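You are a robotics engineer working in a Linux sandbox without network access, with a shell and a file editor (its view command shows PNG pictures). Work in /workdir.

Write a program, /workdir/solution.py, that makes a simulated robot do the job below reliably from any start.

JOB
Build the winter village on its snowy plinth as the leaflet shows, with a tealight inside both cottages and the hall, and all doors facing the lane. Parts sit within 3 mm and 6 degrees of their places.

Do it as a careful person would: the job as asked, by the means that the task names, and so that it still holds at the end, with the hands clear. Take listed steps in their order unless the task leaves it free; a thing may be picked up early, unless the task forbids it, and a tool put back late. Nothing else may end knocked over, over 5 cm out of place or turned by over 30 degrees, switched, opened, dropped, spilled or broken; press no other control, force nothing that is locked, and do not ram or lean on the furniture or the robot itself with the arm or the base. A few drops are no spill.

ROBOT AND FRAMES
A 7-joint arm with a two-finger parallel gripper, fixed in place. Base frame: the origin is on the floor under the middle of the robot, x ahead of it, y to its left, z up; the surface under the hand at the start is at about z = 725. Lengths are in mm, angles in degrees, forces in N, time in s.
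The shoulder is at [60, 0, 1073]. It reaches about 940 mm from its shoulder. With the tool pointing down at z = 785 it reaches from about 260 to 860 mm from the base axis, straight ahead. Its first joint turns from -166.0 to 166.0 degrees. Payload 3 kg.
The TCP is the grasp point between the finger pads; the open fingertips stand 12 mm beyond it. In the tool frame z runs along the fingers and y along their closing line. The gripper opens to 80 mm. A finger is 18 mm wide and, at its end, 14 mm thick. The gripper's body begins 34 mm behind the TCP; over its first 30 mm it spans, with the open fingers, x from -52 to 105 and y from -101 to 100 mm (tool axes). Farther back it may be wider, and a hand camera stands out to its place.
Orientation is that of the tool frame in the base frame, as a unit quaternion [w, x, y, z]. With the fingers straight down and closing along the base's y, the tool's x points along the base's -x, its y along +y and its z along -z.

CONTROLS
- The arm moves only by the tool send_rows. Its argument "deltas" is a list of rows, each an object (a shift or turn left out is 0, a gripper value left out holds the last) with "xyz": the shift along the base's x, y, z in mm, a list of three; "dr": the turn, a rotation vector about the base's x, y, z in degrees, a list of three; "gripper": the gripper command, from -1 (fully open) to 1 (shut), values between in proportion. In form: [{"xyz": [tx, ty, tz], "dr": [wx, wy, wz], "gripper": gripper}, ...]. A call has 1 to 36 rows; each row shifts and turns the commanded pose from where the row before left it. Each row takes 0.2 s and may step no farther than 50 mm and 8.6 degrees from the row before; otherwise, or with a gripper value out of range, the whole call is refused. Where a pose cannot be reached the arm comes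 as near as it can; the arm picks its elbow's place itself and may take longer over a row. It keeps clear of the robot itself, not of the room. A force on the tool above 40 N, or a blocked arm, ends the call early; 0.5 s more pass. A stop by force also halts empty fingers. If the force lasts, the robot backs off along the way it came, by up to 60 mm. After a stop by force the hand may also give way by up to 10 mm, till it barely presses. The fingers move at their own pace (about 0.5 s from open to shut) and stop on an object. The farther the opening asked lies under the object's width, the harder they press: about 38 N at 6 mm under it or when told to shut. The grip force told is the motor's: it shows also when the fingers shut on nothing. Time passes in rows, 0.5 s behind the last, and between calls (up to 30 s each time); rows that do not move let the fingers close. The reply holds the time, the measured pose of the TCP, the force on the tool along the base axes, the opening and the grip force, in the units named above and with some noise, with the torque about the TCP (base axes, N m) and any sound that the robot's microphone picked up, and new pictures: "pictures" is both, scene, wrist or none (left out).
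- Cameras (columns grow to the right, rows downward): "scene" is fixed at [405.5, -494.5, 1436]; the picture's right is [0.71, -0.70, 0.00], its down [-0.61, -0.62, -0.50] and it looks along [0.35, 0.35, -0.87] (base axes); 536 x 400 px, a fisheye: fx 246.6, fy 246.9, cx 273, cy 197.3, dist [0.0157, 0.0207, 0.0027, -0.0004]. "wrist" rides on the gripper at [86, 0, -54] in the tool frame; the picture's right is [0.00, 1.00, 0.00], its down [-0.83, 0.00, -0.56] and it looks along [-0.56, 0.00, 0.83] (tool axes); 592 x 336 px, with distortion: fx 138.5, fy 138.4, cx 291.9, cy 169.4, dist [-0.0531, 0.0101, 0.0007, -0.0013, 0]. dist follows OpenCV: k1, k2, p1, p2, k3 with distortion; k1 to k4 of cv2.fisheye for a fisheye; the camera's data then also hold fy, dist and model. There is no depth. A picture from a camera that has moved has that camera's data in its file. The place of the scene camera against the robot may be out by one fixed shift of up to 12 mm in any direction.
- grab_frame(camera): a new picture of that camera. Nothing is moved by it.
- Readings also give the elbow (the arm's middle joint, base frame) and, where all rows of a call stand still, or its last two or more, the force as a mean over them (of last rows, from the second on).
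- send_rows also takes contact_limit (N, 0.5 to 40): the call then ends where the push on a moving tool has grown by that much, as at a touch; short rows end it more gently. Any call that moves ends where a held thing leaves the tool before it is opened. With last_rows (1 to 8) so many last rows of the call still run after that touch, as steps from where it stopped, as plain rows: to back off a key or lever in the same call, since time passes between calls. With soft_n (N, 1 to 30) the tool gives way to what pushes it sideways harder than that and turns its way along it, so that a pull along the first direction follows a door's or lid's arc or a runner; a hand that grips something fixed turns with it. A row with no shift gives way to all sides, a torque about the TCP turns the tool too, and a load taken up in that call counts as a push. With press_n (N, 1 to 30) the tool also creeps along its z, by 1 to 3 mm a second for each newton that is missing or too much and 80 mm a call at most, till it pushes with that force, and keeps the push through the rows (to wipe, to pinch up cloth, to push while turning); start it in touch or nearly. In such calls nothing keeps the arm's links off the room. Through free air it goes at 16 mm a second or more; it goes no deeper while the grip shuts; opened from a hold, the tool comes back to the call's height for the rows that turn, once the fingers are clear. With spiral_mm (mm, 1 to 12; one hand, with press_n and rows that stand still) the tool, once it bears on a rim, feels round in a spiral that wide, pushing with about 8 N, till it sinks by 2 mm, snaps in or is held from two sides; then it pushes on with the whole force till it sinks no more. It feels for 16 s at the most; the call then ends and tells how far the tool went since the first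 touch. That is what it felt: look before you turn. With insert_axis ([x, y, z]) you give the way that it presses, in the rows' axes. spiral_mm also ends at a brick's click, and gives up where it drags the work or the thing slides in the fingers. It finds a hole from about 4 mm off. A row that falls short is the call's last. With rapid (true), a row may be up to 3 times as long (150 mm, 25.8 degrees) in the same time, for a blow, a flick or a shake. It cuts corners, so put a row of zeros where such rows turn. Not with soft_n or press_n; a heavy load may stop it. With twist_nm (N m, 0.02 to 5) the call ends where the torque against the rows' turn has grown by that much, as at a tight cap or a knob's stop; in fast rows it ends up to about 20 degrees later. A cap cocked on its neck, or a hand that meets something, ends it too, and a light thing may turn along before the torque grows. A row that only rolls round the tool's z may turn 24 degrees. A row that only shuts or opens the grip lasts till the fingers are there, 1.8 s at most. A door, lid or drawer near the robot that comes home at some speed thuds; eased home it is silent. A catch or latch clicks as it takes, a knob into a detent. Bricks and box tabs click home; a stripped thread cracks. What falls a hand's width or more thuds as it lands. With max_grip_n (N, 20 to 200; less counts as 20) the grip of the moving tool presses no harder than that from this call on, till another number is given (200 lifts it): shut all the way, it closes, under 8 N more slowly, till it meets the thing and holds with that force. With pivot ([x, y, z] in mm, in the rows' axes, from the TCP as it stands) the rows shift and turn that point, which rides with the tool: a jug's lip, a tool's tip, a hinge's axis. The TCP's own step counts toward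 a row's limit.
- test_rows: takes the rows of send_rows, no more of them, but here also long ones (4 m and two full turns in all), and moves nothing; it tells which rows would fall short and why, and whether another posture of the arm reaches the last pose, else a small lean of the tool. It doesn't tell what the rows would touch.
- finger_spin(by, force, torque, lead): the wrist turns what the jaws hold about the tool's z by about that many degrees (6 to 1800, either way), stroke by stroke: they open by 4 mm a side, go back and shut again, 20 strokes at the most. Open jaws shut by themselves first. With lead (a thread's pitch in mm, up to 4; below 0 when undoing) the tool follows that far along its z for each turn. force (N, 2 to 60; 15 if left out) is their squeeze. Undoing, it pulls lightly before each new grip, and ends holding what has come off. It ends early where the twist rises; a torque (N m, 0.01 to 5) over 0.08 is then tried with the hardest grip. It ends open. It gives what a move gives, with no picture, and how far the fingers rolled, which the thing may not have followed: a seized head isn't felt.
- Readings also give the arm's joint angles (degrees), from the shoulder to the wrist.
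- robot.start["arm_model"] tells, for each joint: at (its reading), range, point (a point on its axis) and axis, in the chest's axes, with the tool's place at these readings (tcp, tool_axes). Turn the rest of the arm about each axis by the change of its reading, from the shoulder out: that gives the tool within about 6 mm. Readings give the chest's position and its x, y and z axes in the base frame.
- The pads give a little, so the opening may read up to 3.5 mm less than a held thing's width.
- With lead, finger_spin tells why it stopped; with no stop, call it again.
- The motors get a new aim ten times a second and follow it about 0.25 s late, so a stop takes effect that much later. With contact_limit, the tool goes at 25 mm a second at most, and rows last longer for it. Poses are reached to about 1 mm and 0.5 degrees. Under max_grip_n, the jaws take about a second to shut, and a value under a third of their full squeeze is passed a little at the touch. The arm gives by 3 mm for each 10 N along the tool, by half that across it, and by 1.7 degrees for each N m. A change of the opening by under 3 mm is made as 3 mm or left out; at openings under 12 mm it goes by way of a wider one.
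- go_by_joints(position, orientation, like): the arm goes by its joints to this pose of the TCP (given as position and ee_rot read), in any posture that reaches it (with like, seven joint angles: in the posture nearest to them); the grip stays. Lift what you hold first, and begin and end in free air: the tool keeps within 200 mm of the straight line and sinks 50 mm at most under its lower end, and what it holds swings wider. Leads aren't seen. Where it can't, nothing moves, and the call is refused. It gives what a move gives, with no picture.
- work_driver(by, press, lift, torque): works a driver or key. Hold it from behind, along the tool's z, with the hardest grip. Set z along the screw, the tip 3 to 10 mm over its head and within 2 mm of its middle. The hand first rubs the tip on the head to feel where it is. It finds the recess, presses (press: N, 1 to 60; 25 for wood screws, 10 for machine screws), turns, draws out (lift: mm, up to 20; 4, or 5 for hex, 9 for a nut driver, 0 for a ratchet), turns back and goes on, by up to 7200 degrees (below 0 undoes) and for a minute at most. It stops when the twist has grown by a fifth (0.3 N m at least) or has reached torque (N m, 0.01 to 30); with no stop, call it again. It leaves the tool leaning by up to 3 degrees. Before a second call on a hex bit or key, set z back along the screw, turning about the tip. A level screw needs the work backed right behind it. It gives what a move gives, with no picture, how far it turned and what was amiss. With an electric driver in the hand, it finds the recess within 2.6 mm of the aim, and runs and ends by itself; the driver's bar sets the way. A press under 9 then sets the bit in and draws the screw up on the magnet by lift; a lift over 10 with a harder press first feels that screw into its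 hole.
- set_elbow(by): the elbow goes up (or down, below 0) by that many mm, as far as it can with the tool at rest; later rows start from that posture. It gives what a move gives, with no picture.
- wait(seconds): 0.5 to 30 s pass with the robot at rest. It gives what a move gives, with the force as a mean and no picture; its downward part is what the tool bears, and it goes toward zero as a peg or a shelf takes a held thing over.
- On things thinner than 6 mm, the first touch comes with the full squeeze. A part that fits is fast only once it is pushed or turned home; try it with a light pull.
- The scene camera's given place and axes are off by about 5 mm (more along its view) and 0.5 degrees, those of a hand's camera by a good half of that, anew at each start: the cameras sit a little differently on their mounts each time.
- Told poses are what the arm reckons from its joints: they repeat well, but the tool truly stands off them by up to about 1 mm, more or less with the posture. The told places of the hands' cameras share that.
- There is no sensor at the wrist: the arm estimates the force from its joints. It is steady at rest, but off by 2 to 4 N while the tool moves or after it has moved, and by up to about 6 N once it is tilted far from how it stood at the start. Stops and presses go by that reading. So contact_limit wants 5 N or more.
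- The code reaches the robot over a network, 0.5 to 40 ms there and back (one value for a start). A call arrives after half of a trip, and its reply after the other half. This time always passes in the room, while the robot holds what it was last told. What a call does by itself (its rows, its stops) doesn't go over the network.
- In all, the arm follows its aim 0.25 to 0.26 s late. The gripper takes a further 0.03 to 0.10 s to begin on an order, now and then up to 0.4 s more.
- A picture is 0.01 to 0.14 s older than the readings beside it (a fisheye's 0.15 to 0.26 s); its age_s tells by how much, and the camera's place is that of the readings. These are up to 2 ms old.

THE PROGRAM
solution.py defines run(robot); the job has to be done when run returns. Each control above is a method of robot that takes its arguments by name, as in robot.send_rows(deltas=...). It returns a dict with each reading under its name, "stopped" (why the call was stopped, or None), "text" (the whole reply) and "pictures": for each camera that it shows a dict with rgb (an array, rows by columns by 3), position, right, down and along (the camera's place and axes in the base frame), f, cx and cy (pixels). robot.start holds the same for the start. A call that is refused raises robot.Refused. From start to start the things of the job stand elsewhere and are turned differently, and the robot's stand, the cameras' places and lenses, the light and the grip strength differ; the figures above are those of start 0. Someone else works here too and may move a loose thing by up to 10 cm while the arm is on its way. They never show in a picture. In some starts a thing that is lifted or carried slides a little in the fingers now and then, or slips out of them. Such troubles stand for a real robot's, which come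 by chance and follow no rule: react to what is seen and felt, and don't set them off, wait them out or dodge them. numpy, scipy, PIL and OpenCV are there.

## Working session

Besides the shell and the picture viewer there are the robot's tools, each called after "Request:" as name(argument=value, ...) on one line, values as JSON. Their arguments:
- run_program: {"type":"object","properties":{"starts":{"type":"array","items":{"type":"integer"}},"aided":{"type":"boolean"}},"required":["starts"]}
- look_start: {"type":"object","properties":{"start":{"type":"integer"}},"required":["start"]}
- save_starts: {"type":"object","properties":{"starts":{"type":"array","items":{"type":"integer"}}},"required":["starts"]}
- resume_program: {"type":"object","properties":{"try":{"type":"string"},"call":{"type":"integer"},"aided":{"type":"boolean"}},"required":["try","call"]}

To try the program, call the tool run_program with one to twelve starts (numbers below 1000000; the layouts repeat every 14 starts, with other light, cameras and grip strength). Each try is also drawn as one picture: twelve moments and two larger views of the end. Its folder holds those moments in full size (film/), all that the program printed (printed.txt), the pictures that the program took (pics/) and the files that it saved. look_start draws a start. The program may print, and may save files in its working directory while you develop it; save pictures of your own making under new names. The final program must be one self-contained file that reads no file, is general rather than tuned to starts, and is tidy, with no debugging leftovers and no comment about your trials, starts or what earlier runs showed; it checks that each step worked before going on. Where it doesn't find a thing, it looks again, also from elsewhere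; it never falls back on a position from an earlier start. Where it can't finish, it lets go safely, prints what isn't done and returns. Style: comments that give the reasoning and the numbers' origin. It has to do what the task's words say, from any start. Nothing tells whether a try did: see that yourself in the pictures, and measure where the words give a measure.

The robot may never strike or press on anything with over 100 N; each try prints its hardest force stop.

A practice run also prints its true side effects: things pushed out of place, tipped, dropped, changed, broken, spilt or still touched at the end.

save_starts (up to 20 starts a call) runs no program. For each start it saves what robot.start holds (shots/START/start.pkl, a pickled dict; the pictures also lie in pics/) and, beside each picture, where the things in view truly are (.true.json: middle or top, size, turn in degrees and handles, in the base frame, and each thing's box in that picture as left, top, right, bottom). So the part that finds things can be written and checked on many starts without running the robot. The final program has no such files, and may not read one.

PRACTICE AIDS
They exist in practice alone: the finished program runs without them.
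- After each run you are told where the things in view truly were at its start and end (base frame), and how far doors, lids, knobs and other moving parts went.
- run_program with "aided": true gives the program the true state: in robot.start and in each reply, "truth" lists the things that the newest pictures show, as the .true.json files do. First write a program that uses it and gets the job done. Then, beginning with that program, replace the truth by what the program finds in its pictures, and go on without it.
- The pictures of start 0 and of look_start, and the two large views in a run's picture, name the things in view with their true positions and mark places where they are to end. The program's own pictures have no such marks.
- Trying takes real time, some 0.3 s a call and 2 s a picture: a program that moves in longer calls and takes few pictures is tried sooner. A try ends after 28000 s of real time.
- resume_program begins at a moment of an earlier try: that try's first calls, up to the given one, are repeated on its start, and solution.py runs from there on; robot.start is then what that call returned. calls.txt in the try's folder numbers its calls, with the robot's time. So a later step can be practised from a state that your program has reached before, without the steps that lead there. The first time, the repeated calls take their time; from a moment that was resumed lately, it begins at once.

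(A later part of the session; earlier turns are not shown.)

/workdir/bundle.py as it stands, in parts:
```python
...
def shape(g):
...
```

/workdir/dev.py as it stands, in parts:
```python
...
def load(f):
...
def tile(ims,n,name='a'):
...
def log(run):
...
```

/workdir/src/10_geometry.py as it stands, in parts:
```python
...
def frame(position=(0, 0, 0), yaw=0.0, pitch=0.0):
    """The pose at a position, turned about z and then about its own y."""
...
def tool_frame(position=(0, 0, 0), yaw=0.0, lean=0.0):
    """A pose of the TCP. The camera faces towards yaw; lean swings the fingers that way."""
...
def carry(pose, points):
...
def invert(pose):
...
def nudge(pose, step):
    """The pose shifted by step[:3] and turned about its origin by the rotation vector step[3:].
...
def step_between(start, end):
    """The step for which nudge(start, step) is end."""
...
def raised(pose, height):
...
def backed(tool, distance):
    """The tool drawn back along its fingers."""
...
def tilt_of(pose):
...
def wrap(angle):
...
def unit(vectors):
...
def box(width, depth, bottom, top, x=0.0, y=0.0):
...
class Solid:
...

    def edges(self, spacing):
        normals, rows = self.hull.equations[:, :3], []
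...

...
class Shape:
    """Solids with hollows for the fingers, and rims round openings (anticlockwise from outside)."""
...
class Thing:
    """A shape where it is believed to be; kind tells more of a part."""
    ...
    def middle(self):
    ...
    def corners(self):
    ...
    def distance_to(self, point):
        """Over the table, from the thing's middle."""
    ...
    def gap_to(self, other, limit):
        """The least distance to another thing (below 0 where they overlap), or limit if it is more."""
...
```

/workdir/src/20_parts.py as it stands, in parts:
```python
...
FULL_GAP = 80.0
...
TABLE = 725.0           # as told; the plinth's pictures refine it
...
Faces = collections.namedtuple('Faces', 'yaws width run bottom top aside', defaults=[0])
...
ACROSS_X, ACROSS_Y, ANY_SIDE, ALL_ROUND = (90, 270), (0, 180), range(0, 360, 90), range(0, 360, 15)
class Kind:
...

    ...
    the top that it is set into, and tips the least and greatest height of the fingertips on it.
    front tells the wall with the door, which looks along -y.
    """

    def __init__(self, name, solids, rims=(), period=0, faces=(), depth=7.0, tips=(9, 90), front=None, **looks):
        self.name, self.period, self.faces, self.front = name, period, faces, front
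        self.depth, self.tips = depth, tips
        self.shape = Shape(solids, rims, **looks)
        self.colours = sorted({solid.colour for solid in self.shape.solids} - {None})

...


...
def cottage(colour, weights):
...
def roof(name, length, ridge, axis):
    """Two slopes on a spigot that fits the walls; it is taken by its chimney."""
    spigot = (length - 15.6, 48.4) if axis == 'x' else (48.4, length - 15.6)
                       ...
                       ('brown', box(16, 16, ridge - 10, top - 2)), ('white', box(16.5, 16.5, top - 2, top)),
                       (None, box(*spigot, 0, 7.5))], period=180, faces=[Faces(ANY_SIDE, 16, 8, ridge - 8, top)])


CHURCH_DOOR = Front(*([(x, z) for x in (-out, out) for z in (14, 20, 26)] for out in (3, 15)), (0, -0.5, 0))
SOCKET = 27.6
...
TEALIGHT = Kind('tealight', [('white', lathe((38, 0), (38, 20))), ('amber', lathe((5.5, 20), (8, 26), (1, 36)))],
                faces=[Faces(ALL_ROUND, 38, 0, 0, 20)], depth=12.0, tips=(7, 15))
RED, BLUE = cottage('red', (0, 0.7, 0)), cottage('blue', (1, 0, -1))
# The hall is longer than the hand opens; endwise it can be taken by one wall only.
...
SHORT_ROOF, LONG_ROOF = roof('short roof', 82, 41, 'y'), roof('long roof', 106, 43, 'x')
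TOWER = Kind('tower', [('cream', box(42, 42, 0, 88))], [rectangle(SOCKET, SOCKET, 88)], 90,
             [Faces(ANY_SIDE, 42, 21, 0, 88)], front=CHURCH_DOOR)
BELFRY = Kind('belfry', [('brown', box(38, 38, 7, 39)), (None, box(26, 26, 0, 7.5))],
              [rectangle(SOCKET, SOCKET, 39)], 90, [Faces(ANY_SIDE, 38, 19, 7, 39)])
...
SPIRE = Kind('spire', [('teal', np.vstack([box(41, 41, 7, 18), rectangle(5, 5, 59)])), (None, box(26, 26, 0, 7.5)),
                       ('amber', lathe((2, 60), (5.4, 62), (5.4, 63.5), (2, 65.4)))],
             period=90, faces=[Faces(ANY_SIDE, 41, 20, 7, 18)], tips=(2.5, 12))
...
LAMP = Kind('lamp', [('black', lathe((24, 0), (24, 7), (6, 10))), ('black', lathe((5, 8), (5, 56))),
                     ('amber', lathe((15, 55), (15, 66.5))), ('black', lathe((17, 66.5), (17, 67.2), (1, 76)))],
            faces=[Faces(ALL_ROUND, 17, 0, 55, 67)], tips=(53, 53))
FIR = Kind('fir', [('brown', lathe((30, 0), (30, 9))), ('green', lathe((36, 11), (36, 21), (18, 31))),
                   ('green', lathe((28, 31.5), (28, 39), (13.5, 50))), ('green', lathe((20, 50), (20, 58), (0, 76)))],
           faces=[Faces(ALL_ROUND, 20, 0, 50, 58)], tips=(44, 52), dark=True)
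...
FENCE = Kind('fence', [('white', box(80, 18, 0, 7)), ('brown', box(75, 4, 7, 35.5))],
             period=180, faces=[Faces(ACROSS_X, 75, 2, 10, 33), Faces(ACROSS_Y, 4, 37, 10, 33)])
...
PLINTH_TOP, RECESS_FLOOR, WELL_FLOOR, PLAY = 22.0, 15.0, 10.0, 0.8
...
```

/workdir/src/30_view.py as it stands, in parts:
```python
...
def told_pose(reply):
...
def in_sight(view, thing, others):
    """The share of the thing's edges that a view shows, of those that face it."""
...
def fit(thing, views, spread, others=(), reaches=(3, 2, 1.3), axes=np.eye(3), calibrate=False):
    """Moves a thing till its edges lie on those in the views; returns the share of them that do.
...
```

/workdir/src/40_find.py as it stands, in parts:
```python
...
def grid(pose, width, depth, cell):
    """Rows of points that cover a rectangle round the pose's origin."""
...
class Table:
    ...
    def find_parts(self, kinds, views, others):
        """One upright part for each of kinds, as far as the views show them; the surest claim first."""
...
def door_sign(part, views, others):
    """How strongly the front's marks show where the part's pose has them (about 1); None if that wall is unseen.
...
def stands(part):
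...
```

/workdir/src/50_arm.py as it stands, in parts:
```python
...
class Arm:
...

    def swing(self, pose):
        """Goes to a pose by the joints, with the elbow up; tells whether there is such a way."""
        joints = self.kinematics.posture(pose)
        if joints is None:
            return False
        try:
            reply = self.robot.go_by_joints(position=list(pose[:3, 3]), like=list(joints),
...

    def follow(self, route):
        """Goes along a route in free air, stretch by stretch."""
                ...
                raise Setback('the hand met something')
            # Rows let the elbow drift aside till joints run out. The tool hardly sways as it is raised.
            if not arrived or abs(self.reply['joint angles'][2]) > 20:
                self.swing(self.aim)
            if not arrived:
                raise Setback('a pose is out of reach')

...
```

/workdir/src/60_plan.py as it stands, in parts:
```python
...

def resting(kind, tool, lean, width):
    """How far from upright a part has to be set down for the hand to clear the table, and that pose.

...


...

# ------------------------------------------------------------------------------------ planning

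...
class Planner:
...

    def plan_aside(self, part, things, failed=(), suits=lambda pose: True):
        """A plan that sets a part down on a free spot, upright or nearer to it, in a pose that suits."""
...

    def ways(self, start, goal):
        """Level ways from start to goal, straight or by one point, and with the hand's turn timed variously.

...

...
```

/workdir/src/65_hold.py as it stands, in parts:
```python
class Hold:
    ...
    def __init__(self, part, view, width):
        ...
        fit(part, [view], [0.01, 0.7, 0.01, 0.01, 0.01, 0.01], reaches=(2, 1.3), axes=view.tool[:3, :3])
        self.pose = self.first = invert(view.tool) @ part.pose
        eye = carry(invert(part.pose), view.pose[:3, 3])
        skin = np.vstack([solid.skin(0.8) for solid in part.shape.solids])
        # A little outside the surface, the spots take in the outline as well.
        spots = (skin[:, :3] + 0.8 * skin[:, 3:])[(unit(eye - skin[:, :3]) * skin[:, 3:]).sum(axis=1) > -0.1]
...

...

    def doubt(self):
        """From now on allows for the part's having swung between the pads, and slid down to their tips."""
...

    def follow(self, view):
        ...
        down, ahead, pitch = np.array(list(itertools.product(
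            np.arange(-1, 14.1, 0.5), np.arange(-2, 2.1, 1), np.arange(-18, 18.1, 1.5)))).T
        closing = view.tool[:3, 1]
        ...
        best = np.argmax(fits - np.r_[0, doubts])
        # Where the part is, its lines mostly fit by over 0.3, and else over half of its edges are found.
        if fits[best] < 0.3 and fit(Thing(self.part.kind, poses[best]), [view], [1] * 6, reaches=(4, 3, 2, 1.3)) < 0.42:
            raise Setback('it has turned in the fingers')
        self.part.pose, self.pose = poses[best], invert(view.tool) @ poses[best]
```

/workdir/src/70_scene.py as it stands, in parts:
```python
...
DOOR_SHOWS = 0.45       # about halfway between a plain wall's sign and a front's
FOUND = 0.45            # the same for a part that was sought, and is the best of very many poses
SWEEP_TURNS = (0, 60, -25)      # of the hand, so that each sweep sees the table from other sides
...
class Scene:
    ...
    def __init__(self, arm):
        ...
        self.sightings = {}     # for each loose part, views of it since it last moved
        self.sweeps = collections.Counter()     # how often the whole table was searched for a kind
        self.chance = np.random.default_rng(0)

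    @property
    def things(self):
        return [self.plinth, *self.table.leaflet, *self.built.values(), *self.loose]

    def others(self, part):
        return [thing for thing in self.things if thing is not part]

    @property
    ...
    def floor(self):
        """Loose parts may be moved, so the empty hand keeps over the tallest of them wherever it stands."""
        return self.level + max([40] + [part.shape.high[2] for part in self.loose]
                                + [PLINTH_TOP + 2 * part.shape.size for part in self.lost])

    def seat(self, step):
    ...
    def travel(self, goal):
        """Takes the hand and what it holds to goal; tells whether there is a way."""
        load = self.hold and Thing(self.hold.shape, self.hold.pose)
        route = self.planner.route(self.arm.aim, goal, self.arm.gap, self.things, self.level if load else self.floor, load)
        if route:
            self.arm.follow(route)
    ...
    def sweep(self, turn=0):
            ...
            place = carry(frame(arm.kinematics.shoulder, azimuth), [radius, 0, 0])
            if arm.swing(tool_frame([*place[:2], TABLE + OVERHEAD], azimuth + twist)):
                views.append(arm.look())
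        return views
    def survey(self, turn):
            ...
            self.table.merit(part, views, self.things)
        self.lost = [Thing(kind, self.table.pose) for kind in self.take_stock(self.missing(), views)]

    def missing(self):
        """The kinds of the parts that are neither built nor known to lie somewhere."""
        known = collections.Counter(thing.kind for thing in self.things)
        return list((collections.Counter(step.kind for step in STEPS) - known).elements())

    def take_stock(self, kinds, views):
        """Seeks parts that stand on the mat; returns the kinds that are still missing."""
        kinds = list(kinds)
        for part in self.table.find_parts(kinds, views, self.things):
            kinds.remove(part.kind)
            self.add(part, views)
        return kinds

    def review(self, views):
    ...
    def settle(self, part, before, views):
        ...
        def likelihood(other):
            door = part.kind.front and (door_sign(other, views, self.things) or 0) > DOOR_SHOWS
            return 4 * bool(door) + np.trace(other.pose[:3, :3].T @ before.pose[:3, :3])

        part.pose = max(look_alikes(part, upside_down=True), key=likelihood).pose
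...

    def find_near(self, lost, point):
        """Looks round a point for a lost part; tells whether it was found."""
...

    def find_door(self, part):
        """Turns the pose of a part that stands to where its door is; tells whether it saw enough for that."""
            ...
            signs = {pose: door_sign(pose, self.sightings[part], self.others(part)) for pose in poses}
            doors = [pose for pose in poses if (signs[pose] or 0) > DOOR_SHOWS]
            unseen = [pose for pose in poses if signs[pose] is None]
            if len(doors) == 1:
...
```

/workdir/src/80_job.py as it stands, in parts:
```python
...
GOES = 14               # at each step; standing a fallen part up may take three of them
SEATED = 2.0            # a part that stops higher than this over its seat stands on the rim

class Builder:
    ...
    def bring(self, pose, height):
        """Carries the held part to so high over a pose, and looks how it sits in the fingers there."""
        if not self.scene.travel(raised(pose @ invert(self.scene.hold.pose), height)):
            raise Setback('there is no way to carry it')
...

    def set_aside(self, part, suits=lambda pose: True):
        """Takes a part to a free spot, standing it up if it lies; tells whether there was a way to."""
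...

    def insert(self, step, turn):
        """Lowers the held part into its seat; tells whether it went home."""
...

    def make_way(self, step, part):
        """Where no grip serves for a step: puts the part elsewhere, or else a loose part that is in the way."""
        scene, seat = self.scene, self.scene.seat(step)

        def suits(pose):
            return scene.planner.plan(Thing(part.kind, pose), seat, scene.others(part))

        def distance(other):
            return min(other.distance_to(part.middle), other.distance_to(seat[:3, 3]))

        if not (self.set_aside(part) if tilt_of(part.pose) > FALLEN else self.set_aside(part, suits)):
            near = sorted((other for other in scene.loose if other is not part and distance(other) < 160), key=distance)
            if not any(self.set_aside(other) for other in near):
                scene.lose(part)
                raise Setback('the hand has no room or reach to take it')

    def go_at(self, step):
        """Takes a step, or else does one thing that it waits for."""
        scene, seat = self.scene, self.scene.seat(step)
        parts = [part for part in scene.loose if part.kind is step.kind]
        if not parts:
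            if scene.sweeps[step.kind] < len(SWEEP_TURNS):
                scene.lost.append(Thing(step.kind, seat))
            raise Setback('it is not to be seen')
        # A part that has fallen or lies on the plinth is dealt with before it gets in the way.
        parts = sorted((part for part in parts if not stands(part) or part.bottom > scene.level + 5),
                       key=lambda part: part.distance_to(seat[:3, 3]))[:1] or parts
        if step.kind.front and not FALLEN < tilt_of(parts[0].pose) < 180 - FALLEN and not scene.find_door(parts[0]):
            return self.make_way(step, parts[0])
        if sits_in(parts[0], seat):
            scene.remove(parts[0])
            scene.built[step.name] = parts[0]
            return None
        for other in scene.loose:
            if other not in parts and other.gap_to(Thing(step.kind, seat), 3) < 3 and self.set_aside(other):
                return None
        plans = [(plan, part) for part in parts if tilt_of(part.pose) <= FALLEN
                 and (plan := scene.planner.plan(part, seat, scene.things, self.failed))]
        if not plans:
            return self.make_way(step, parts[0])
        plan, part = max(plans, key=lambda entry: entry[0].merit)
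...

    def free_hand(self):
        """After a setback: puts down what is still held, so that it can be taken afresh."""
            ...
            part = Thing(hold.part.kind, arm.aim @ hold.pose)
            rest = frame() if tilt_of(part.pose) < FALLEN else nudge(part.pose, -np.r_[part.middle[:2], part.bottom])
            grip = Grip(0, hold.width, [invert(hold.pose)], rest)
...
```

```bash
cd /workdir && cat > t38.py <<'E'
exec(open('t36.py').read().split("if __name__=='__main__':\n  for kind")[0])
for run in ('023_start32','023_start33','023_start31'):
  prev=None; K=None; S=[]
  for i,(n,k,r),cam in stream(run):
    if K is None: K=Kinematics(pickle.load(open(glob.glob(f'runs/{run}')[0]+'/log.pkl','rb')))
    if n=='go_by_joints' and np.linalg.norm(np.array(k['position'])-prev['position'])<60:
        a,b=np.array(prev['joint angles']),np.array(k['like']); p0=K.forward(a)[0]
        d=np.array([step_between(p0,K.forward(a+s*(b-a))[0]) for s in np.linspace(0,1,9)])
        sway=np.linalg.norm(d[:,:3],axis=1).max(); S.append(round(sway))
        if r['stopped'] or sway>25: print(run[-2:],i,a.round(),b.round(),'sway',round(sway),'z',d[:,2].min().round(),'lean',lean(told_pose(prev)),prev['finger_gap'],(r['stopped'] or '')[:20],'reach' in prev['text'])
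    prev=r
  print(np.percentile(S,[25,50,75,90]),len(S))
E
python t38.py
```

```text
32 1019 [-103.   71.   58.   94.  -14.   51.  -98.] [ -59.   47.    3.   92.   49.   62. -132.] sway 83 z -67.0 lean 45 19.7 the force on the too False
32 1025 [ -86.   41.   47.  106.  -39.   50. -146.] [ -44.   30.    0.  108.   -0.   42. -170.] sway 38 z -33.0 lean 0 79.7  False
32 1067 [ -87.   58.   43.   95.    9.   52. -115.] [ -55.   47.    3.   92.   46.   64. -135.] sway 37 z -31.0 lean 45 19.9  False
32 1102 [ -88.   59.   44.   94.    7.   54. -114.] [ -55.   47.    3.   92.   46.   65. -135.] sway 37 z -31.0 lean 45 19.9  False
32 1152 [ -92.   55.   44.  101.    8.   53. -118.] [ -56.   43.    3.   98.   45.   65. -138.] sway 38 z -31.0 lean 45 19.7  False
32 1184 [ -88.   57.   44.   95.    7.   57. -116.] [ -54.   46.    3.   92.   43.   67. -136.] sway 36 z -31.0 lean 45 19.7  False
32 1216 [ -91.   56.   44.   99.    7.   56. -118.] [ -57.   44.    3.   96.   43.   66. -139.] sway 36 z -30.0 lean 45 19.7  False
32 1248 [ -88.   57.   44.   96.    7.   54. -115.] [ -54.   46.    3.   93.   45.   66. -136.] sway 37 z -32.0 lean 45 19.9  False
32 1280 [-93.  58.  51. 114.  16.  12. -95.] [ -48.   40.    3.  107.   79.   38. -130.] sway 75 z -64.0 lean 45 19.7  False
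32 1316 [-95.  58.  52. 114.   9.  12. -89.] [ -48.   39.    3.  107.   78.   38. -129.] sway 83 z -71.0 lean 45 19.7 the force on the too False
[ 2.75  9.   15.25 37.3 ] 48
[ 4.  9. 11. 14.] 98
[ 2.   6.  11.  14.4] 37
```

```bash
cd /workdir && cat > t39.py <<'E'
exec(open('t36.py').read().split("if __name__=='__main__':\n  for kind")[0])
st,L,cam=log_some('023_start30',226)
ims=[]
for end,p,tl in ((166,[338.9,-39.7,763],0),(184,[256,179,747],0),(224,[370,-42,764],0)):
    I=[i for i in range(end-15,end+1) if L[i][2]['pictures']][-4:]
    print(I,[(t['centre'],t['tilt']) for t in L[I[-1]][2]['truth'] if 'tea' in t['name']])
    ims+=[pic(L,cam,i,2,60,np.array(p),False) for i in I]
I=[i for i in range(136,154) if L[i][2]['pictures']]
ims+=[pic(L,cam,i,2,60,np.array([371,-250,760.]),False) for i in I]
tile(ims,4)
E
python t39.py
```

```text
[157, 160, 163, 166] [([331.0, 69.0, 753.0], 0), ([368.0, -249.0, 754.0], 90), ([338.0, -65.0, 753.0], 0), ([531.0, 265.0, 756.0], 0)]
[175, 178, 181, 184] [([331.0, 69.0, 753.0], 0), ([368.0, -249.0, 754.0], 90), ([338.0, -65.0, 753.0], 0), ([531.0, 265.0, 756.0], 0)]
[213, 217, 220, 224] [([331.0, 69.0, 753.0], 0), ([609.0, -292.0, 739.0], 137), ([338.0, -65.0, 753.0], 0), ([531.0, 265.0, 756.0], 0)]
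```

View /workdir/v/a.png

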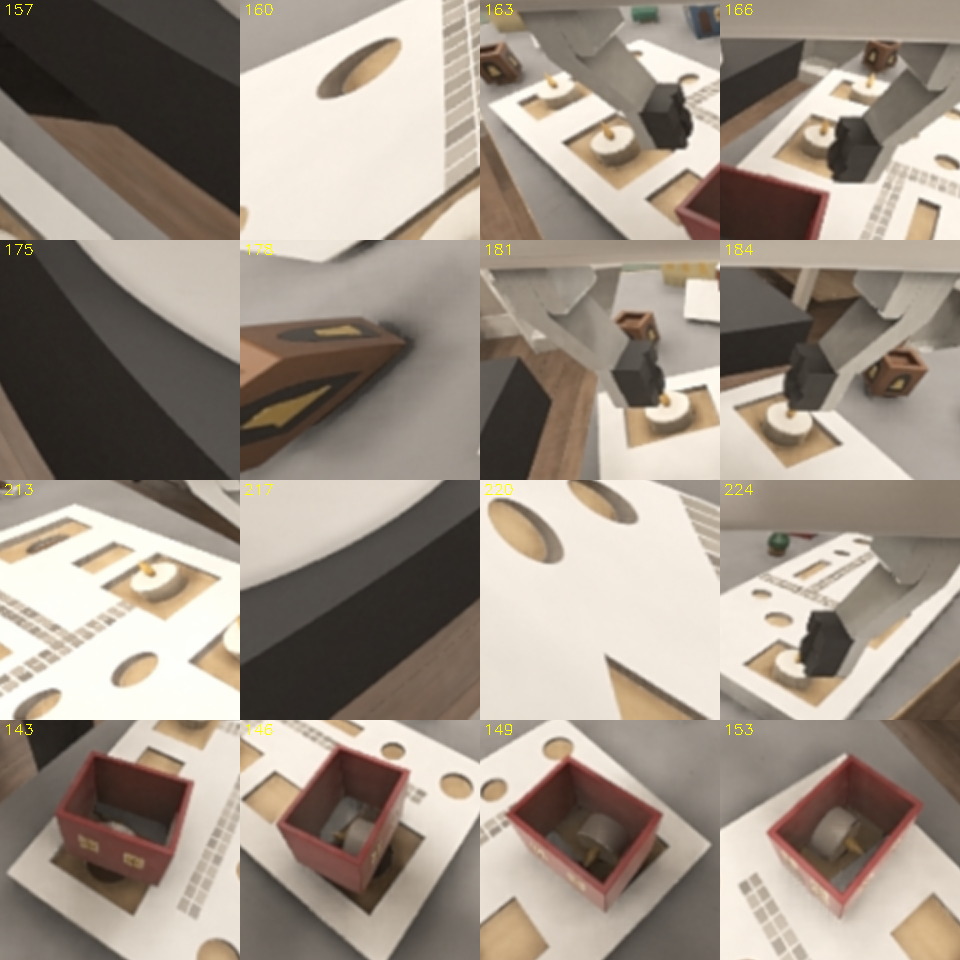

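```bash
cd /workdir && python - <<'E'
from sub import sub
# doors
sub('20',"cottage('blue', (1, 0, -1))","cottage('blue', (0, 1.1, -0.8))")
sub('20',"for z in (14, 20, 26)]","for z in (11, 16, 21)]")
sub('70',"            doors = [pose for pose in poses if (signs[pose] or 0) > DOOR_SHOWS]\n","""            least = max(DOOR_SHOWS, *((sign or 0) - 0.3 for sign in signs.values()))
            doors = [pose for pose in poses if (signs[pose] or 0) > least]
""")
sub('70','''            door = part.kind.front and (door_sign(other, views, self.things) or 0) > DOOR_SHOWS
            return 4 * bool(door) + np.trace(other.pose[:3, :3].T @ before.pose[:3, :3])
''','''            sign = part.kind.front and door_sign(other, views, self.things) or 0
            return 30 * max(sign - DOOR_SHOWS, 0) + np.trace(other.pose[:3, :3].T @ before.pose[:3, :3])
''')
# roofs sag
sub('20','''    front tells the wall with the door, which looks along -y.
    """

    def __init__(self, name, solids, rims=(), period=0, faces=(), depth=7.0, tips=(9, 90), front=None, **looks):
        self.name, self.period, self.faces, self.front = name, period, faces, front
        self.depth, self.tips = depth, tips
        self.shape = Shape(solids, rims, **looks)
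''','''    front tells the wall with the door, which looks along -y, and sag how much farther than other
    parts it can slide without falling.
    """

    def __init__(self, name, solids, rims=(), period=0, faces=(), depth=7.0, tips=(9, 90), front=None, sag=0, **looks):
        self.name, self.period, self.faces, self.front = name, period, faces, front
        self.depth, self.tips, self.sag = depth, tips, sag
        self.shape = Shape(solids, rims, **looks)
        self.centroid = np.average([solid.centroid for solid in self.shape.solids], axis=0,
                                   weights=[solid.hull.volume for solid in self.shape.solids])
''')
sub('20','''it is taken by its chimney."""''','''it is taken by its chimney, whose cap may catch a slip."""''')
sub('20','''(None, box(*spigot, 0, 7.5))], period=180, faces=[Faces(ANY_SIDE, 16, 8, ridge - 8, top)])''','''(None, box(*spigot, 0, 7.5))],
                period=180, faces=[Faces(ANY_SIDE, 16, 8, ridge - 8, top)], sag=12)''')
sub('10','''    def edges(self, spacing):''','''    @property
    def centroid(self):
        apex = self.corners.mean(axis=0)
        triangles = self.hull.points[self.hull.simplices] - apex
        return apex + np.average(triangles.sum(axis=1) / 4, axis=0, weights=np.abs(np.linalg.det(triangles)))

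    def edges(self, spacing):''')
sub('65',"np.arange(-1, 14.1, 0.5)","np.arange(-1, 18.1, 0.5)")
sub('65','''        # Where the part is, its lines mostly fit by over 0.3, and else over half of its edges are found.
        if fits[best] < 0.3 and fit(Thing(self.part.kind, poses[best]), [view], [1] * 6, reaches=(4, 3, 2, 1.3)) < 0.42:
''','''        # Lines that have stayed in place mostly fit by over 0.3. Else, about half of the edges have to be found.
        trial = Thing(self.part.kind, poses[best])
        if (best or fits[best] < 0.3) and fit(trial, [view], [1] * 6, reaches=(4, 3, 2, 1.3)) < self.least_edges:
''')
sub('65','''        self.pose = self.first = invert(view.tool) @ part.pose
''','''        self.pose = self.first = invert(view.tool) @ part.pose
        # White on snow, a tealight shows fewer.
        self.least_edges = 0.3 if part.kind is TEALIGHT else 0.45
''')
sub('65','''    def doubt(self):''','''    def load(self, tool):
        """What has to be kept clear on the way, in the tool's frame; tool tells which way is down."""
        return Thing(self.shape, invert(tool) @ raised(tool @ self.pose, -self.part.kind.sag))

    def doubt(self):''')
sub('70','''        load = self.hold and Thing(self.hold.shape, self.hold.pose)
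        route = self.planner.route(self.arm.aim, goal, self.arm.gap, self.things, self.level if load else self.floor, load)
''','''        load = self.hold and self.hold.load(goal)
        floor = self.level + self.unknown_height if load else self.floor
        route = self.planner.route(self.arm.aim, goal, self.arm.gap, self.things, floor, load)
''')
sub('70','''    @property
    def floor(self):''','''    @property
    def unknown_height(self):
        """How high a part may stand that is not accounted for."""
        return max([0] + [PLINTH_TOP + 2 * kind.shape.size for kind in self.missing()])

    @property
    def floor(self):''')
sub('70','''        return self.level + max([40] + [part.shape.high[2] for part in self.loose]
                                + [PLINTH_TOP + 2 * part.shape.size for part in self.lost])
''','''        return self.level + max(40, self.unknown_height, *(part.shape.high[2] for part in self.loose))
''')
sub('70','''        """The kinds of the parts that are neither built nor known to lie somewhere."""
        known = collections.Counter(thing.kind for thing in self.things)
''','''        """The kinds of the parts that are neither built, nor held, nor known to lie somewhere."""
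        known = collections.Counter(thing.kind for thing in self.things + ([self.hold.part] if self.hold else []))
''')
sub('70','''        self.lost = [Thing(kind, self.table.pose) for kind in self.take_stock(self.missing(), views)]
''','''        self.take_stock(self.missing(), views)
''')
sub('70','''        """Seeks parts that stand on the mat; returns the kinds that are still missing."""
        kinds = list(kinds)
        for part in self.table.find_parts(kinds, views, self.things):
            kinds.remove(part.kind)
            self.add(part, views)
        return kinds
''','''        """Seeks parts that stand on the mat."""
        for part in self.table.find_parts(kinds, views, self.things):
            self.add(part, views)
''')
sub('80',"raised(pose @ invert(self.scene.hold.pose), height)","raised(pose @ invert(self.scene.hold.pose), height + self.scene.hold.part.kind.sag)")
s=open('src/70_scene.py').read()
a=s.index('    def find_near('); b=s.index('    def find_door(')
s=s[:a]+'''    def find_near(self, lost):
        """Looks round the place of a lost part; tells whether it was found."""
        self.arm.open(FULL_GAP)
        hint = lost
        for _ in range(3):
            point, views = hint.middle, self.look_round(hint.middle)
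            if not views:
                break
            # What fell may have knocked other parts over.
            self.review(views)
            # A part is moved by 100 mm at most, and seldom bounces farther.
            hint, merit = self.seek(hint, views, point + self.chance.normal(0, 70, (6000, 3)))
            seen = sum(in_sight(view, hint, self.things) > 0.5 for view in views)
            if merit > FOUND and seen >= 2 and hint.distance_to(point) < 100:
                self.settle(hint, lost, views)
                self.add(hint, views)
                self.strayed.add(hint)
                return True
            # What shows only at the edge of the views is looked at from nearer.
            if merit < FOUND / 2 or hint.distance_to(point) < 40:
                break
        return False

    def search(self):
        """Seeks the lost parts round where they were, the largest first."""
        while self.lost:
            lost = max(self.lost, key=lambda part: part.shape.size)
            self.find_near(lost)
            self.lost.remove(lost)

    def search_table(self, lost):
        """Seeks a part round a place and then on the whole table, each time from other sides."""
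        turn = next(self.sweeps[lost.kind], None)
        if turn is None:
            return False
        if self.find_near(lost):
            return True
        spots = grid(self.table.pose, *self.table.size, 6).reshape(-1, 3)
        return self.find_near(self.seek(lost, self.sweep(turn), spots)[0])

'''+s[b:]
s=s.replace("self.sweeps = collections.Counter()     # how often the whole table was searched for a kind","self.sweeps = collections.defaultdict(lambda: iter(SWEEP_TURNS))    # those left for each kind")
s=s.replace("FOUND = 0.45            # the same for a part that was sought, and is the best of very many poses","FOUND = 0.55            # a found part makes 0.7 to 1.3; the best of many wrong poses up to 0.5")
open('src/70_scene.py','w').write(s)

# elbow
sub('50','''    def swing(self, pose):
        """Goes to a pose by the joints, with the elbow up; tells whether there is such a way."""
        joints = self.kinematics.posture(pose)
        if joints is None:
            return False
        try:''','''    def swing(self, pose, joints):
        """Goes to a pose by the joints, in the posture nearest to those given; tells whether there is such a way."""
        try:''')
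sub('50','''    def follow(self, route):''','''    def raise_elbow(self):
        """Goes back to the usual posture. The tool sways on the way, but only by some 3 mm in steps this small."""
        now, usual = np.array(self.reply['joint angles']), self.kinematics.posture(self.aim)
        if usual is not None:
            for joints in np.linspace(now, usual, int(np.abs(usual - now).max() / 15) + 2)[1:]:
                self.swing(self.aim, joints)

    def follow(self, route):''')
sub('50','''            # Rows let the elbow drift aside till joints run out. The tool hardly sways as it is raised.
            if not arrived or abs(self.reply['joint angles'][2]) > 20:
                self.swing(self.aim)
''','''            # Rows let the elbow drift aside till joints run out.
            if not arrived or abs(self.reply['joint angles'][2]) > 20:
                self.raise_elbow()
''')
sub('70','''            if arm.swing(tool_frame([*place[:2], TABLE + OVERHEAD], azimuth + twist)):
''','''            pose = tool_frame([*place[:2], TABLE + OVERHEAD], azimuth + twist)
            joints = arm.kinematics.posture(pose)
            if joints is not None and arm.swing(pose, joints):
''')

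# righting
s=open('src/60_plan.py').read()
a=s.index('def resting('); b=s.index('# ------------------------------------------------------------------------------------ planning')
s=s[:a]+'''def on_the_mat(kind, pose):
    """The pose, shifted so that the part rests on the origin."""
    part = Thing(kind, pose)
    return nudge(pose, -np.r_[part.middle[:2], part.bottom])


def resting(kind, tool, lean, width):
    """The pose nearest to upright in which a part can be set down with the hand clear of the table.

    tool is the hand's pose on the part, lean its lean there.
    """
    for leaning in np.clip(lean, -48, 45) * np.linspace(1, 0, 12):
        rest = on_the_mat(kind, nudge(frame(), np.r_[0, 0, 0, (lean - leaning) * tool[:3, 1]]))
        pads, body = hand_at(rest @ tool, opening(width))
        if pads.bottom > 2 and body.bottom > 7:
            break
    return rest


def toppled(kind, rest):
    """The tilt at which a part ends if it is let go in a pose, and given a push of 8 degrees the wrong way."""
    up, tilts = rest[2, :3], np.radians(np.arange(181))
    ups = np.outer(np.cos(tilts), (0, 0, 1)) + np.outer(np.sin(tilts), unit(up * (1, 1, 0) + (1e-6, 0, 0)))
    heights = ((kind.centroid - kind.shape.corners) @ ups.T).max(axis=0)
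    tilt = min(round(tilt_of(rest)) + 8, 179)
    way = 1 if heights[tilt + 1] < heights[tilt] else -1
    while 0 <= tilt + way <= 180 and heights[tilt + way] < heights[tilt]:
        tilt += way
    return tilt


def fallen_grips(part):
    """The ways to take a fallen part with the closing line level, each with the hand's lean on the part."""
    for faces in part.kind.faces:
        spots = np.array([[x, faces.aside, z] for x in np.arange(-faces.run - 9, faces.run + 10, 2.0)
                          for z in np.arange(faces.bottom - 9, faces.top + 10, 2.0)])
        for yaw, lean in itertools.product(faces.yaws, LEANS):
            side = part.pose @ frame(yaw=yaw)
            if abs(side[2, 1]) > (0.5 if part.kind.period else 0.135):
                continue
            lean = wrap(lean + np.degrees(np.arctan2(-side[2, 0], side[2, 2])))
            tips = carry(side, spots)[:, 2] + hand_at(side @ tool_frame(lean=lean), opening(faces.width))[0].bottom
            merits = firmness(faces, lean, spots) * (tips - side[2, 3] > part.bottom + 1.8)
            # Of equally firm spots, the one nearer to the part's top leaves the hand more room.
            best = np.argsort(-merits - spots[:, 2] / 500)
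            tools = ((merits[i], frame(yaw=yaw) @ tool_frame(spots[i], 0, lean)) for i in best[merits[best] > 0.1][:150])
            clear = ((merit, tool) for merit, tool in tools
                     if all(fits_on(part.kind, backed(tool, way), faces.width) for way in (0, 10, 20, ENTRY)))
            for merit, tool in itertools.islice(clear, 0, 12, 4):
                yield Grip(merit - awkwardness(faces), faces.width, [tool]), lean


def righting_grips(part):
    """The ways to turn a fallen part about the closing line so that it comes to rest nearer to upright."""
    found = []
    for grip, lean in fallen_grips(part):
        rest = resting(part.kind, grip.poses[0], lean, grip.width)
        end = toppled(part.kind, rest)
        if end < tilt_of(part.pose) - 20:
            found.append(grip._replace(merit=grip.merit - (end + abs(tilt_of(rest) - end)) / 100, rest=rest))
    return sorted(found, key=lambda grip: -grip.merit)


def shifting_grips(part):
    """The ways to take a part elsewhere: upright if it about stands, else as it lies."""
    if tilt_of(part.pose) <= FALLEN:
        return grips(part.kind)
    found = [grip._replace(merit=grip.merit - (180 - tilt_of(part.pose @ grip.poses[0])) / 120,
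                           rest=on_the_mat(part.kind, part.pose)) for grip, _ in fallen_grips(part)]
    return sorted(found, key=lambda grip: -grip.merit)


'''+s[b:]
a=s.index('    def plan_aside('); b=s.index('    def ways(')
s=s[:a]+'''    def plan_aside(self, part, choices, things, failed=(), suits=lambda pose: True):
        """A plan that takes a part by one of the grips in choices to a free spot, in a pose that suits."""
        others, picks = [thing for thing in things if thing is not part], []
        for grip in choices:
            if len(picks) >= 3 and grip.merit < max(picks, key=lambda entry: entry[0])[0]:
                break
            if pick := self.picking(part, grip, others, failed):
                picks.append((grip.merit - pick[0], grip._replace(poses=[pick[1]])))
        for merit, grip in sorted(picks, key=lambda entry: -entry[0])[:6]:
            for pose in itertools.islice(self.rests(part.kind, grip, part.pose @ grip.poses[0], others), 24):
                if suits(pose):
                    return Plan(merit, grip.width, grip.poses[0], pose)
        return None

'''+s[b:]
open('src/60_plan.py','w').write(s)

s=open('src/80_job.py').read()
a=s.index('    def set_aside('); b=s.index('    def insert(')
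s=s[:a]+'''    def set_aside(self, part, suits=lambda pose: True, choices=shifting_grips):
        """Takes a part to a free spot, in a pose that suits; tells whether there was a way to."""
        plan = self.scene.planner.plan_aside(part, choices(part), self.scene.things, self.failed, suits)
        if plan:
            self.pick(part, plan)
            self.set_down(plan.turn)
        return bool(plan)

'''+s[b:]
a=s.index('    def make_way('); b=s.index('    def free_hand(')
s=s[:a]+'''    def make_way(self, step, part):
        """Where no grip serves for a step: stands the part up or puts it elsewhere, or else one that is in the way."""
        scene, seat = self.scene, self.scene.seat(step)

        def suits(pose):
            moved = Thing(part.kind, pose)
            if tilt_of(pose) > FALLEN:
                return scene.planner.plan_aside(moved, righting_grips(moved), scene.others(part))
            return scene.planner.plan(moved, seat, scene.others(part))

        def distance(pose):
            return min(part.distance_to(pose[:3, 3]), np.linalg.norm(pose[:2, 3] - seat[:2, 3]))

        if tilt_of(part.pose) > FALLEN and self.set_aside(part, choices=righting_grips) or self.set_aside(part, suits):
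            return
        near = [other for other in scene.loose if other is not part and distance(other.pose) < ELBOW_ROOM]
        if not any(self.set_aside(other, lambda pose: distance(pose) > ELBOW_ROOM)
                   for other in sorted(near, key=lambda other: distance(other.pose))):
            scene.lose(part)
            raise Setback('the hand has no room or reach to take it')

    def go_at(self, step):
        """Takes a step, or else does one thing that it waits for."""
        scene, seat = self.scene, self.scene.seat(step)
        for other in scene.loose:
            if other.kind is not step.kind and other.gap_to(Thing(step.kind, seat), 3) < 3 and self.set_aside(other):
                return
        parts = [part for part in scene.loose if part.kind is step.kind]
        if not parts:
            if not scene.search_table(Thing(step.kind, seat)):
                raise Setback('it is not to be seen')
            return
        # A part that has fallen or lies on the plinth is dealt with before it gets in the way.
        parts = sorted((part for part in parts if not stands(part) or part.bottom > scene.level + 5),
                       key=lambda part: part.distance_to(seat[:3, 3]))[:1] or parts
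        if step.kind.front and not FALLEN < tilt_of(parts[0].pose) < 180 - FALLEN and not scene.find_door(parts[0]):
            self.make_way(step, parts[0])
        elif sits_in(parts[0], seat):
            scene.remove(parts[0])
            scene.built[step.name] = parts[0]
        elif plans := [(plan, part) for part in parts if tilt_of(part.pose) <= FALLEN
                       and (plan := scene.planner.plan(part, seat, scene.things, self.failed))]:
            plan, part = max(plans, key=lambda entry: entry[0].merit)
            self.pick(part, plan)
            self.place(step, plan.turn)
        else:
            self.make_way(step, parts[0])

'''+s[b:]
s=s.replace("else nudge(part.pose, -np.r_[part.middle[:2], part.bottom])","else on_the_mat(part.kind, part.pose)")
s=s.replace("SEATED = 2.0 ","ELBOW_ROOM = 160.0      # things farther off than this are not in the hand's way\nSEATED = 2.0 ")
open('src/80_job.py','w').write(s)
E
python t36.py; python - <<'E'
exec(open('dev.py').read())
for k in (LAMP,FIR,TEALIGHT,SPIRE,SHORT_ROOF,BELFRY,TOWER,FENCE): print(k.name,k.centroid,[(t,toppled(k,frame(pitch=t)@frame(yaw=90*(k is FENCE)))) for t in (5,12,20,30,45,60,90,140)])
E
```

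```text
lamp 93 0 8 0.3 [m0.21 w17 pick45 set-48 t0 h60] [m0.15 w17 pick-45 set45 t3 h56] [m0.10 w17 pick-35 set45 t13 h60]
fir 101 0 4 0.2 [m0.06 w20 pick45 set-48 t8 h61] [m-0.02 w20 pick-35 set45 t21 h59]
tealight 90 0 24 0.4 [m0.27 w38 pick-45 set25 t20 h11] [m0.25 w38 pick24 set-44 t22 h11] [m0.21 w38 pick45 set-16 t29 h9]
tealight 137 0 33 0.3 [m0.03 w38 pick45 set-48 t44 h9] [m-0.39 w38 pick0 set-48 t89 h7] [m-0.43 w38 pick0 set-44 t93 h9]
hall 90 90 4 2.1 [m0.47 w4 pick45 set-45 t0 h53] [m0.47 w4 pick-45 set45 t0 h53]
hall 90 0 0 1.4 
red cottage 90 0 24 1.1 [m0.66 w76 pick45 set-45 t0 h47] [m0.61 w76 pick45 set-45 t0 h51] [m0.57 w76 pick-45 set41 t4 h51]
red cottage 90 90 4 0.9 [m0.86 w58 pick45 set-45 t0 h51] [m0.46 w58 pick0 set-48 t42 h39]
red cottage 180 0 78 1.7 [m0.00 w58 pick35 set-48 t97 h9] [m-0.03 w58 pick35 set-48 t97 h13] [m-0.07 w58 pick-35 set41 t104 h9]
tower 90 0 12 0.7 [m0.98 w42 pick-45 set45 t0 h71] [m0.97 w42 pick45 set-45 t0 h65] [m0.91 w42 pick35 set-48 t7 h67]
belfry 90 0 24 0.4 [m0.98 w38 pick45 set-45 t0 h22] [m0.90 w38 pick35 set-48 t7 h22] [m0.81 w38 pick-45 set29 t16 h22]
belfry 180 0 76 1.1 [m0.05 w38 pick45 set-48 t87 h20] [m0.05 w38 pick45 set-48 t87 h20] [m0.03 w38 pick45 set-48 t87 h22]
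spire 114 0 8 0.5 [m0.32 w41 pick45 set-26 t43 h10] [m0.30 w41 pick24 set-44 t46 h10] [m0.27 w41 pick-45 set25 t44 h8]
spire 39 0 14 0.9 [m0.49 w41 pick-24 set-44 t19 h14] [m0.48 w41 pick0 set21 t18 h12] [m0.45 w41 pick12 set-25 t2 h16]
fence 100 90 2 0.3 [m-0.28 w75 pick35 set-48 t17 h23]
short roof 115 0 22 1.1 [m0.17 w16 pick45 set-48 t22 h56] [m0.10 w16 pick35 set-48 t32 h54] [m-0.03 w16 pick12 set-48 t55 h52]
long roof 115 90 22 1.0 [m0.17 w16 pick45 set-48 t22 h58] [m0.10 w16 pick35 set-48 t32 h56] [m-0.03 w16 pick12 set-48 t55 h54]
lamp [-0.   -0.   30.16] [(5, 0), (12, 0), (20, 93), (30, 93), (45, 93), (60, 93), (90, 93), (140, 93)]
fir [-0.    0.   26.11] [(5, 0), (12, 0), (20, 0), (30, 102), (45, 102), (60, 102), (90, 102), (140, 102)]
tealight [-0.    0.   10.28] [(5, 0), (12, 0), (20, 0), (30, 0), (45, 0), (60, 90), (90, 90), (140, 139)]
spire [-0.   -0.   20.67] [(5, 0), (12, 0), (20, 0), (30, 43), (45, 43), (60, 111), (90, 111), (140, 111)]
short roof [ 0.   -0.   17.08] [(5, 0), (12, 0), (20, 0), (30, 0), (45, 0), (60, 0), (90, 115), (140, 115)]
belfry [ 0.   0.  21.1] [(5, 0), (12, 0), (20, 0), (30, 50), (45, 90), (60, 90), (90, 90), (140, 180)]
tower [ 0.  0. 44.] [(5, 0), (12, 0), (20, 90), (30, 90), (45, 90), (60, 90), (90, 90), (140, 90)]
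fence [ 0.    0.   11.65] [(5, 0), (12, 0), (20, 0), (30, 104), (45, 104), (60, 104), (90, 104), (140, 104)]
```

```bash
cd /workdir && ls && wc -l src/*.py && cat mk.py && cat x_stat.py
```

```text
bundle.py
col.pkl
d1.py
d2.py
dev.py
dims.py
doors.pkl
ev.py
exp_head.py
faces.py
h1.py
kin.py
lf.py
lib.py
mk.py
mont.py
mounts.pkl
o0.txt
o1.txt
pics
runs
shots
sideview.py
solution.py
src
src_v1
src_v2
start0
state.pkl
sub.py
t1.py
t10.py
t11.py
t12.py
t13.py
t14.py
t15.py
t16.py
t17.py
t18.py
t19.py
t2.py
t20.py
t21.py
t22.py
t23.py
t24.py
t25.py
t26.py
t27.py
t28.py
t3.py
t30.py
t31.py
t32.py
t33.py
t34.py
t35.py
t36.py
t37.py
t38.py
t39.py
t4.py
t5.py
t6.py
t7.py
t8.py
t9.py
v
x_debug.py
x_drop.py
x_elbow.py
x_grip.py
x_near.py
x_stat.py
x_survey.py
x_tmp.py
    17 src/00_head.py
   253 src/10_geometry.py
   156 src/20_parts.py
   195 src/30_view.py
   287 src/40_find.py
   161 src/45_seek.py
   169 src/50_arm.py
   388 src/60_plan.py
    60 src/65_hold.py
   291 src/70_scene.py
   251 src/80_job.py
  2228 total
import sys,glob
files=sorted(glob.glob('/workdir/src/*.py'))
def source(upto='99'): return ''.join(open(f).read() for f in files if f.split('/')[-1][:2]<=upto)
if __name__=='__main__':
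    s=source(sys.argv[2] if len(sys.argv)>2 else '99')
    if len(sys.argv)>1 and sys.argv[1]!='-': s+='\n\n'+open(sys.argv[1]).read()
    open('/workdir/solution.py','w').write(s)
import pickle, traceback, time, zlib
np.set_printoptions(suppress=True,precision=1,linewidth=200)
DBG=open('debug.txt','w'); LOG=open('log.pkl','wb')
def dbg(*a): print(*a,file=DBG,flush=True)
NAMES={'snowy plinth':PLINTH,'battery tealight':TEALIGHT,'red cottage':RED,'blue cottage':BLUE,'short snowy roof':SHORT_ROOF,'long snowy roof':LONG_ROOF,'cream church hall':HALL,'cream church tower':TOWER,'brown belfry':BELFRY,'teal spire':SPIRE,'green wooden fir':FIR,'black lamp post':LAMP,'brown picket fence':FENCE,'winter village leaflet':LEAFLET}
class Spy:
    def __init__(s,robot): s.r=robot; s.start=robot.start; s.Refused=robot.Refused; s.n=0; s.extra=0; s.drop=None; s.tag=''; s.seen={}; pickle.dump(robot.start,LOG)
    def __getattr__(s,name):
        def call(**k):
            if s.n>CAP: raise RuntimeError('call cap')
            drop=s.drop is not None and name=='send_rows' and B.arm.grasp
            if drop:
                rows=[dict(x) for x in k['deltas']]; at_=int(s.drop*len(rows)); s.drop=None
                rows=rows[:at_+2]; rows[at_]['gripper']=float(np.clip(1-2*(B.arm.grasp+9)/80,-1,1))
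                s.r.send_rows(deltas=rows); s.extra+=1; k=dict(deltas=[{'gripper':1.0}]); dbg('DROP',B.scene.hold.part.kind.name,at_,'call',s.n)
            try: r=getattr(s.r,name)(**k)
            except s.Refused as e:
                dbg('   [ REFUSED',name,str(e)[:150],']'); raise
            s.n+=1
            if drop: r['stopped']='dropped on purpose'
            sc=B.scene; state=None
            if r['pictures'] and sc.planner:
                state=dict(things=[(t.kind.name,t.pose.copy()) for t in sc.things],lost=[(t.kind.name,t.pose.copy()) for t in sc.lost],table=(sc.table.pose.copy(),sc.table.size,sc.table.cast),hold=sc.hold and (sc.hold.part.kind.name,sc.hold.pose.copy()))
            pickle.dump((name,dict(k,tag=s.tag,state=state),r),LOG); LOG.flush()
            extra=[l for l in r['text'].split('\n') if l.split(':')[0] not in ('t','position','ee_rot','wrist_force','wrist_torque','finger_gap','finger_force','joint angles','elbow','chest position','chest axes','truth') and 'pics/' not in l and 'joints allow' not in l and not l.startswith('truth') and 'mean' not in l and 'stops so far' not in l and not l.startswith('stopped') and 'max_grip' not in l and 'grip presses' not in l]
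            if (r['stopped'] and 'as was asked' not in r['stopped']) or extra: dbg('   [',s.n,name,'t',r['t'],(r['stopped'] or '')[:70],extra,r['position'],r['wrist_force'],r['finger_gap'],']')
            return r
        return call
def lean(p): return round(np.degrees(np.arctan2(*((frame(yaw=-yaw_of(p))@p)[[0,2],2]*(1,-1)))))
def true_of(reply,thing,far=40):
    c=[t for t in reply.get('truth',[]) if NAMES.get(t['name']) is thing.kind]
    if not c: return None
    t=min(c,key=lambda t:np.linalg.norm(np.array(t['centre'])-thing.middle))
    return t if np.linalg.norm(np.array(t['centre'])-thing.middle)<far else None
def err(thing,far=40):
    t=true_of(B.arm.reply,thing,far)
    if t is None: return 'no truth'
    P=360 if thing.kind.front else thing.kind.period
    return f"err {thing.middle-t['centre']} yaw {((yaw_of(thing.pose)-t['yaw']+P/2)%P-P/2 if P else 0):.1f} tilt {tilt_of(thing.pose):.0f}/{t['tilt']}"
def at(): return f'call {B.arm.robot.n} t {B.arm.reply["t"]}'
def wrapm(cls,name,after=None,before=None):
    f=getattr(cls,name)
    def g(self,*a,**k):
        if before: before(self,*a)
        r=f(self,*a,**k)
        if after: after(self,r,*a)
        return r
    setattr(cls,name,g)
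wrapm(Scene,'survey',lambda s,r,turn:dbg('survey',len(s.loose),'level',round(s.level,2),'mount',step_between(s.arm.camera.told_mount,s.arm.camera.mount).round(2).tolist(),'plinth',err(s.plinth)))
wrapm(Builder,'pick',lambda b,r,part,plan:dbg(f' pick {part.kind.name} {at()} merit {plan.merit:.2f} lean {lean(plan.grip)} h {plan.grip[2,3]:.0f} gap {b.arm.gap} of {plan.width}',err(part)))
wrapm(Builder,'place',lambda b,r,step,turn:dbg(f' placed {step.name} {at()} off',step_between(b.scene.seat(step),b.scene.built[step.name].pose)[:3],err(b.scene.built[step.name])))
wrapm(Builder,'set_down',lambda b,r,pose:dbg(f' ASIDE {at()}',pose[:3,3],'tilt',round(tilt_of(pose))))
wrapm(Builder,'inspect',lambda b,r:dbg(' INSPECTED',at(),len(b.scene.built)))
wrapm(Scene,'lose',lambda s,r,part:dbg('  LOST',part.kind.name,part.middle,at(),err(part,250)))
wrapm(Scene,'add',lambda s,r,part,*v:s.arm.robot.n>40 and dbg('  FOUND',part.kind.name,part.middle,at(),err(part,250)))
def followed(h,r,view):
    d=step_between(h.first,h.pose)
    if np.abs(d).max()>2: dbg('  SLID',h.part.kind.name,at(),d,err(h.part))
wrapm(Scene,'seek',lambda s,r,lost,views,spots:dbg('  SOUGHT',lost.kind.name,at(),len(views),r[0].middle,'merit',round(r[1],2),err(r[0],250)))
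CAP=1100; DROPS=0; DROPPED=collections.Counter()
def maybe_drop(arm,route):
    h=B.scene.hold
    if h and h.is_known and len(route)>3 and DROPPED[h.part.kind]<1 and RNG.random()<DROPS:
        arm.robot.drop=RNG.random()*.95; DROPPED[h.part.kind]+=1
wrapm(Arm,'follow',before=maybe_drop)
wrapm(Hold,'follow',followed)
def sb(self,msg): Exception.__init__(self,msg); dbg('SETBACK',msg,at(),B.arm.reply['position'],B.arm.gap)
Setback.__init__=sb
def run(robot):
    global B,RNG
    RNG=np.random.default_rng(zlib.crc32(robot.start['pictures']['wrist']['rgb'].tobytes()))
    spy=Spy(robot); t0=time.process_time(); B=Builder(spy)
    try: print(main(B))
    except Exception: traceback.print_exc(file=DBG); print('CRASH')
    print('cpu',round(time.process_time()-t0),'built',len(B.scene.built),'calls',spy.n,'+',spy.extra)
def main(b): return b.build()
```

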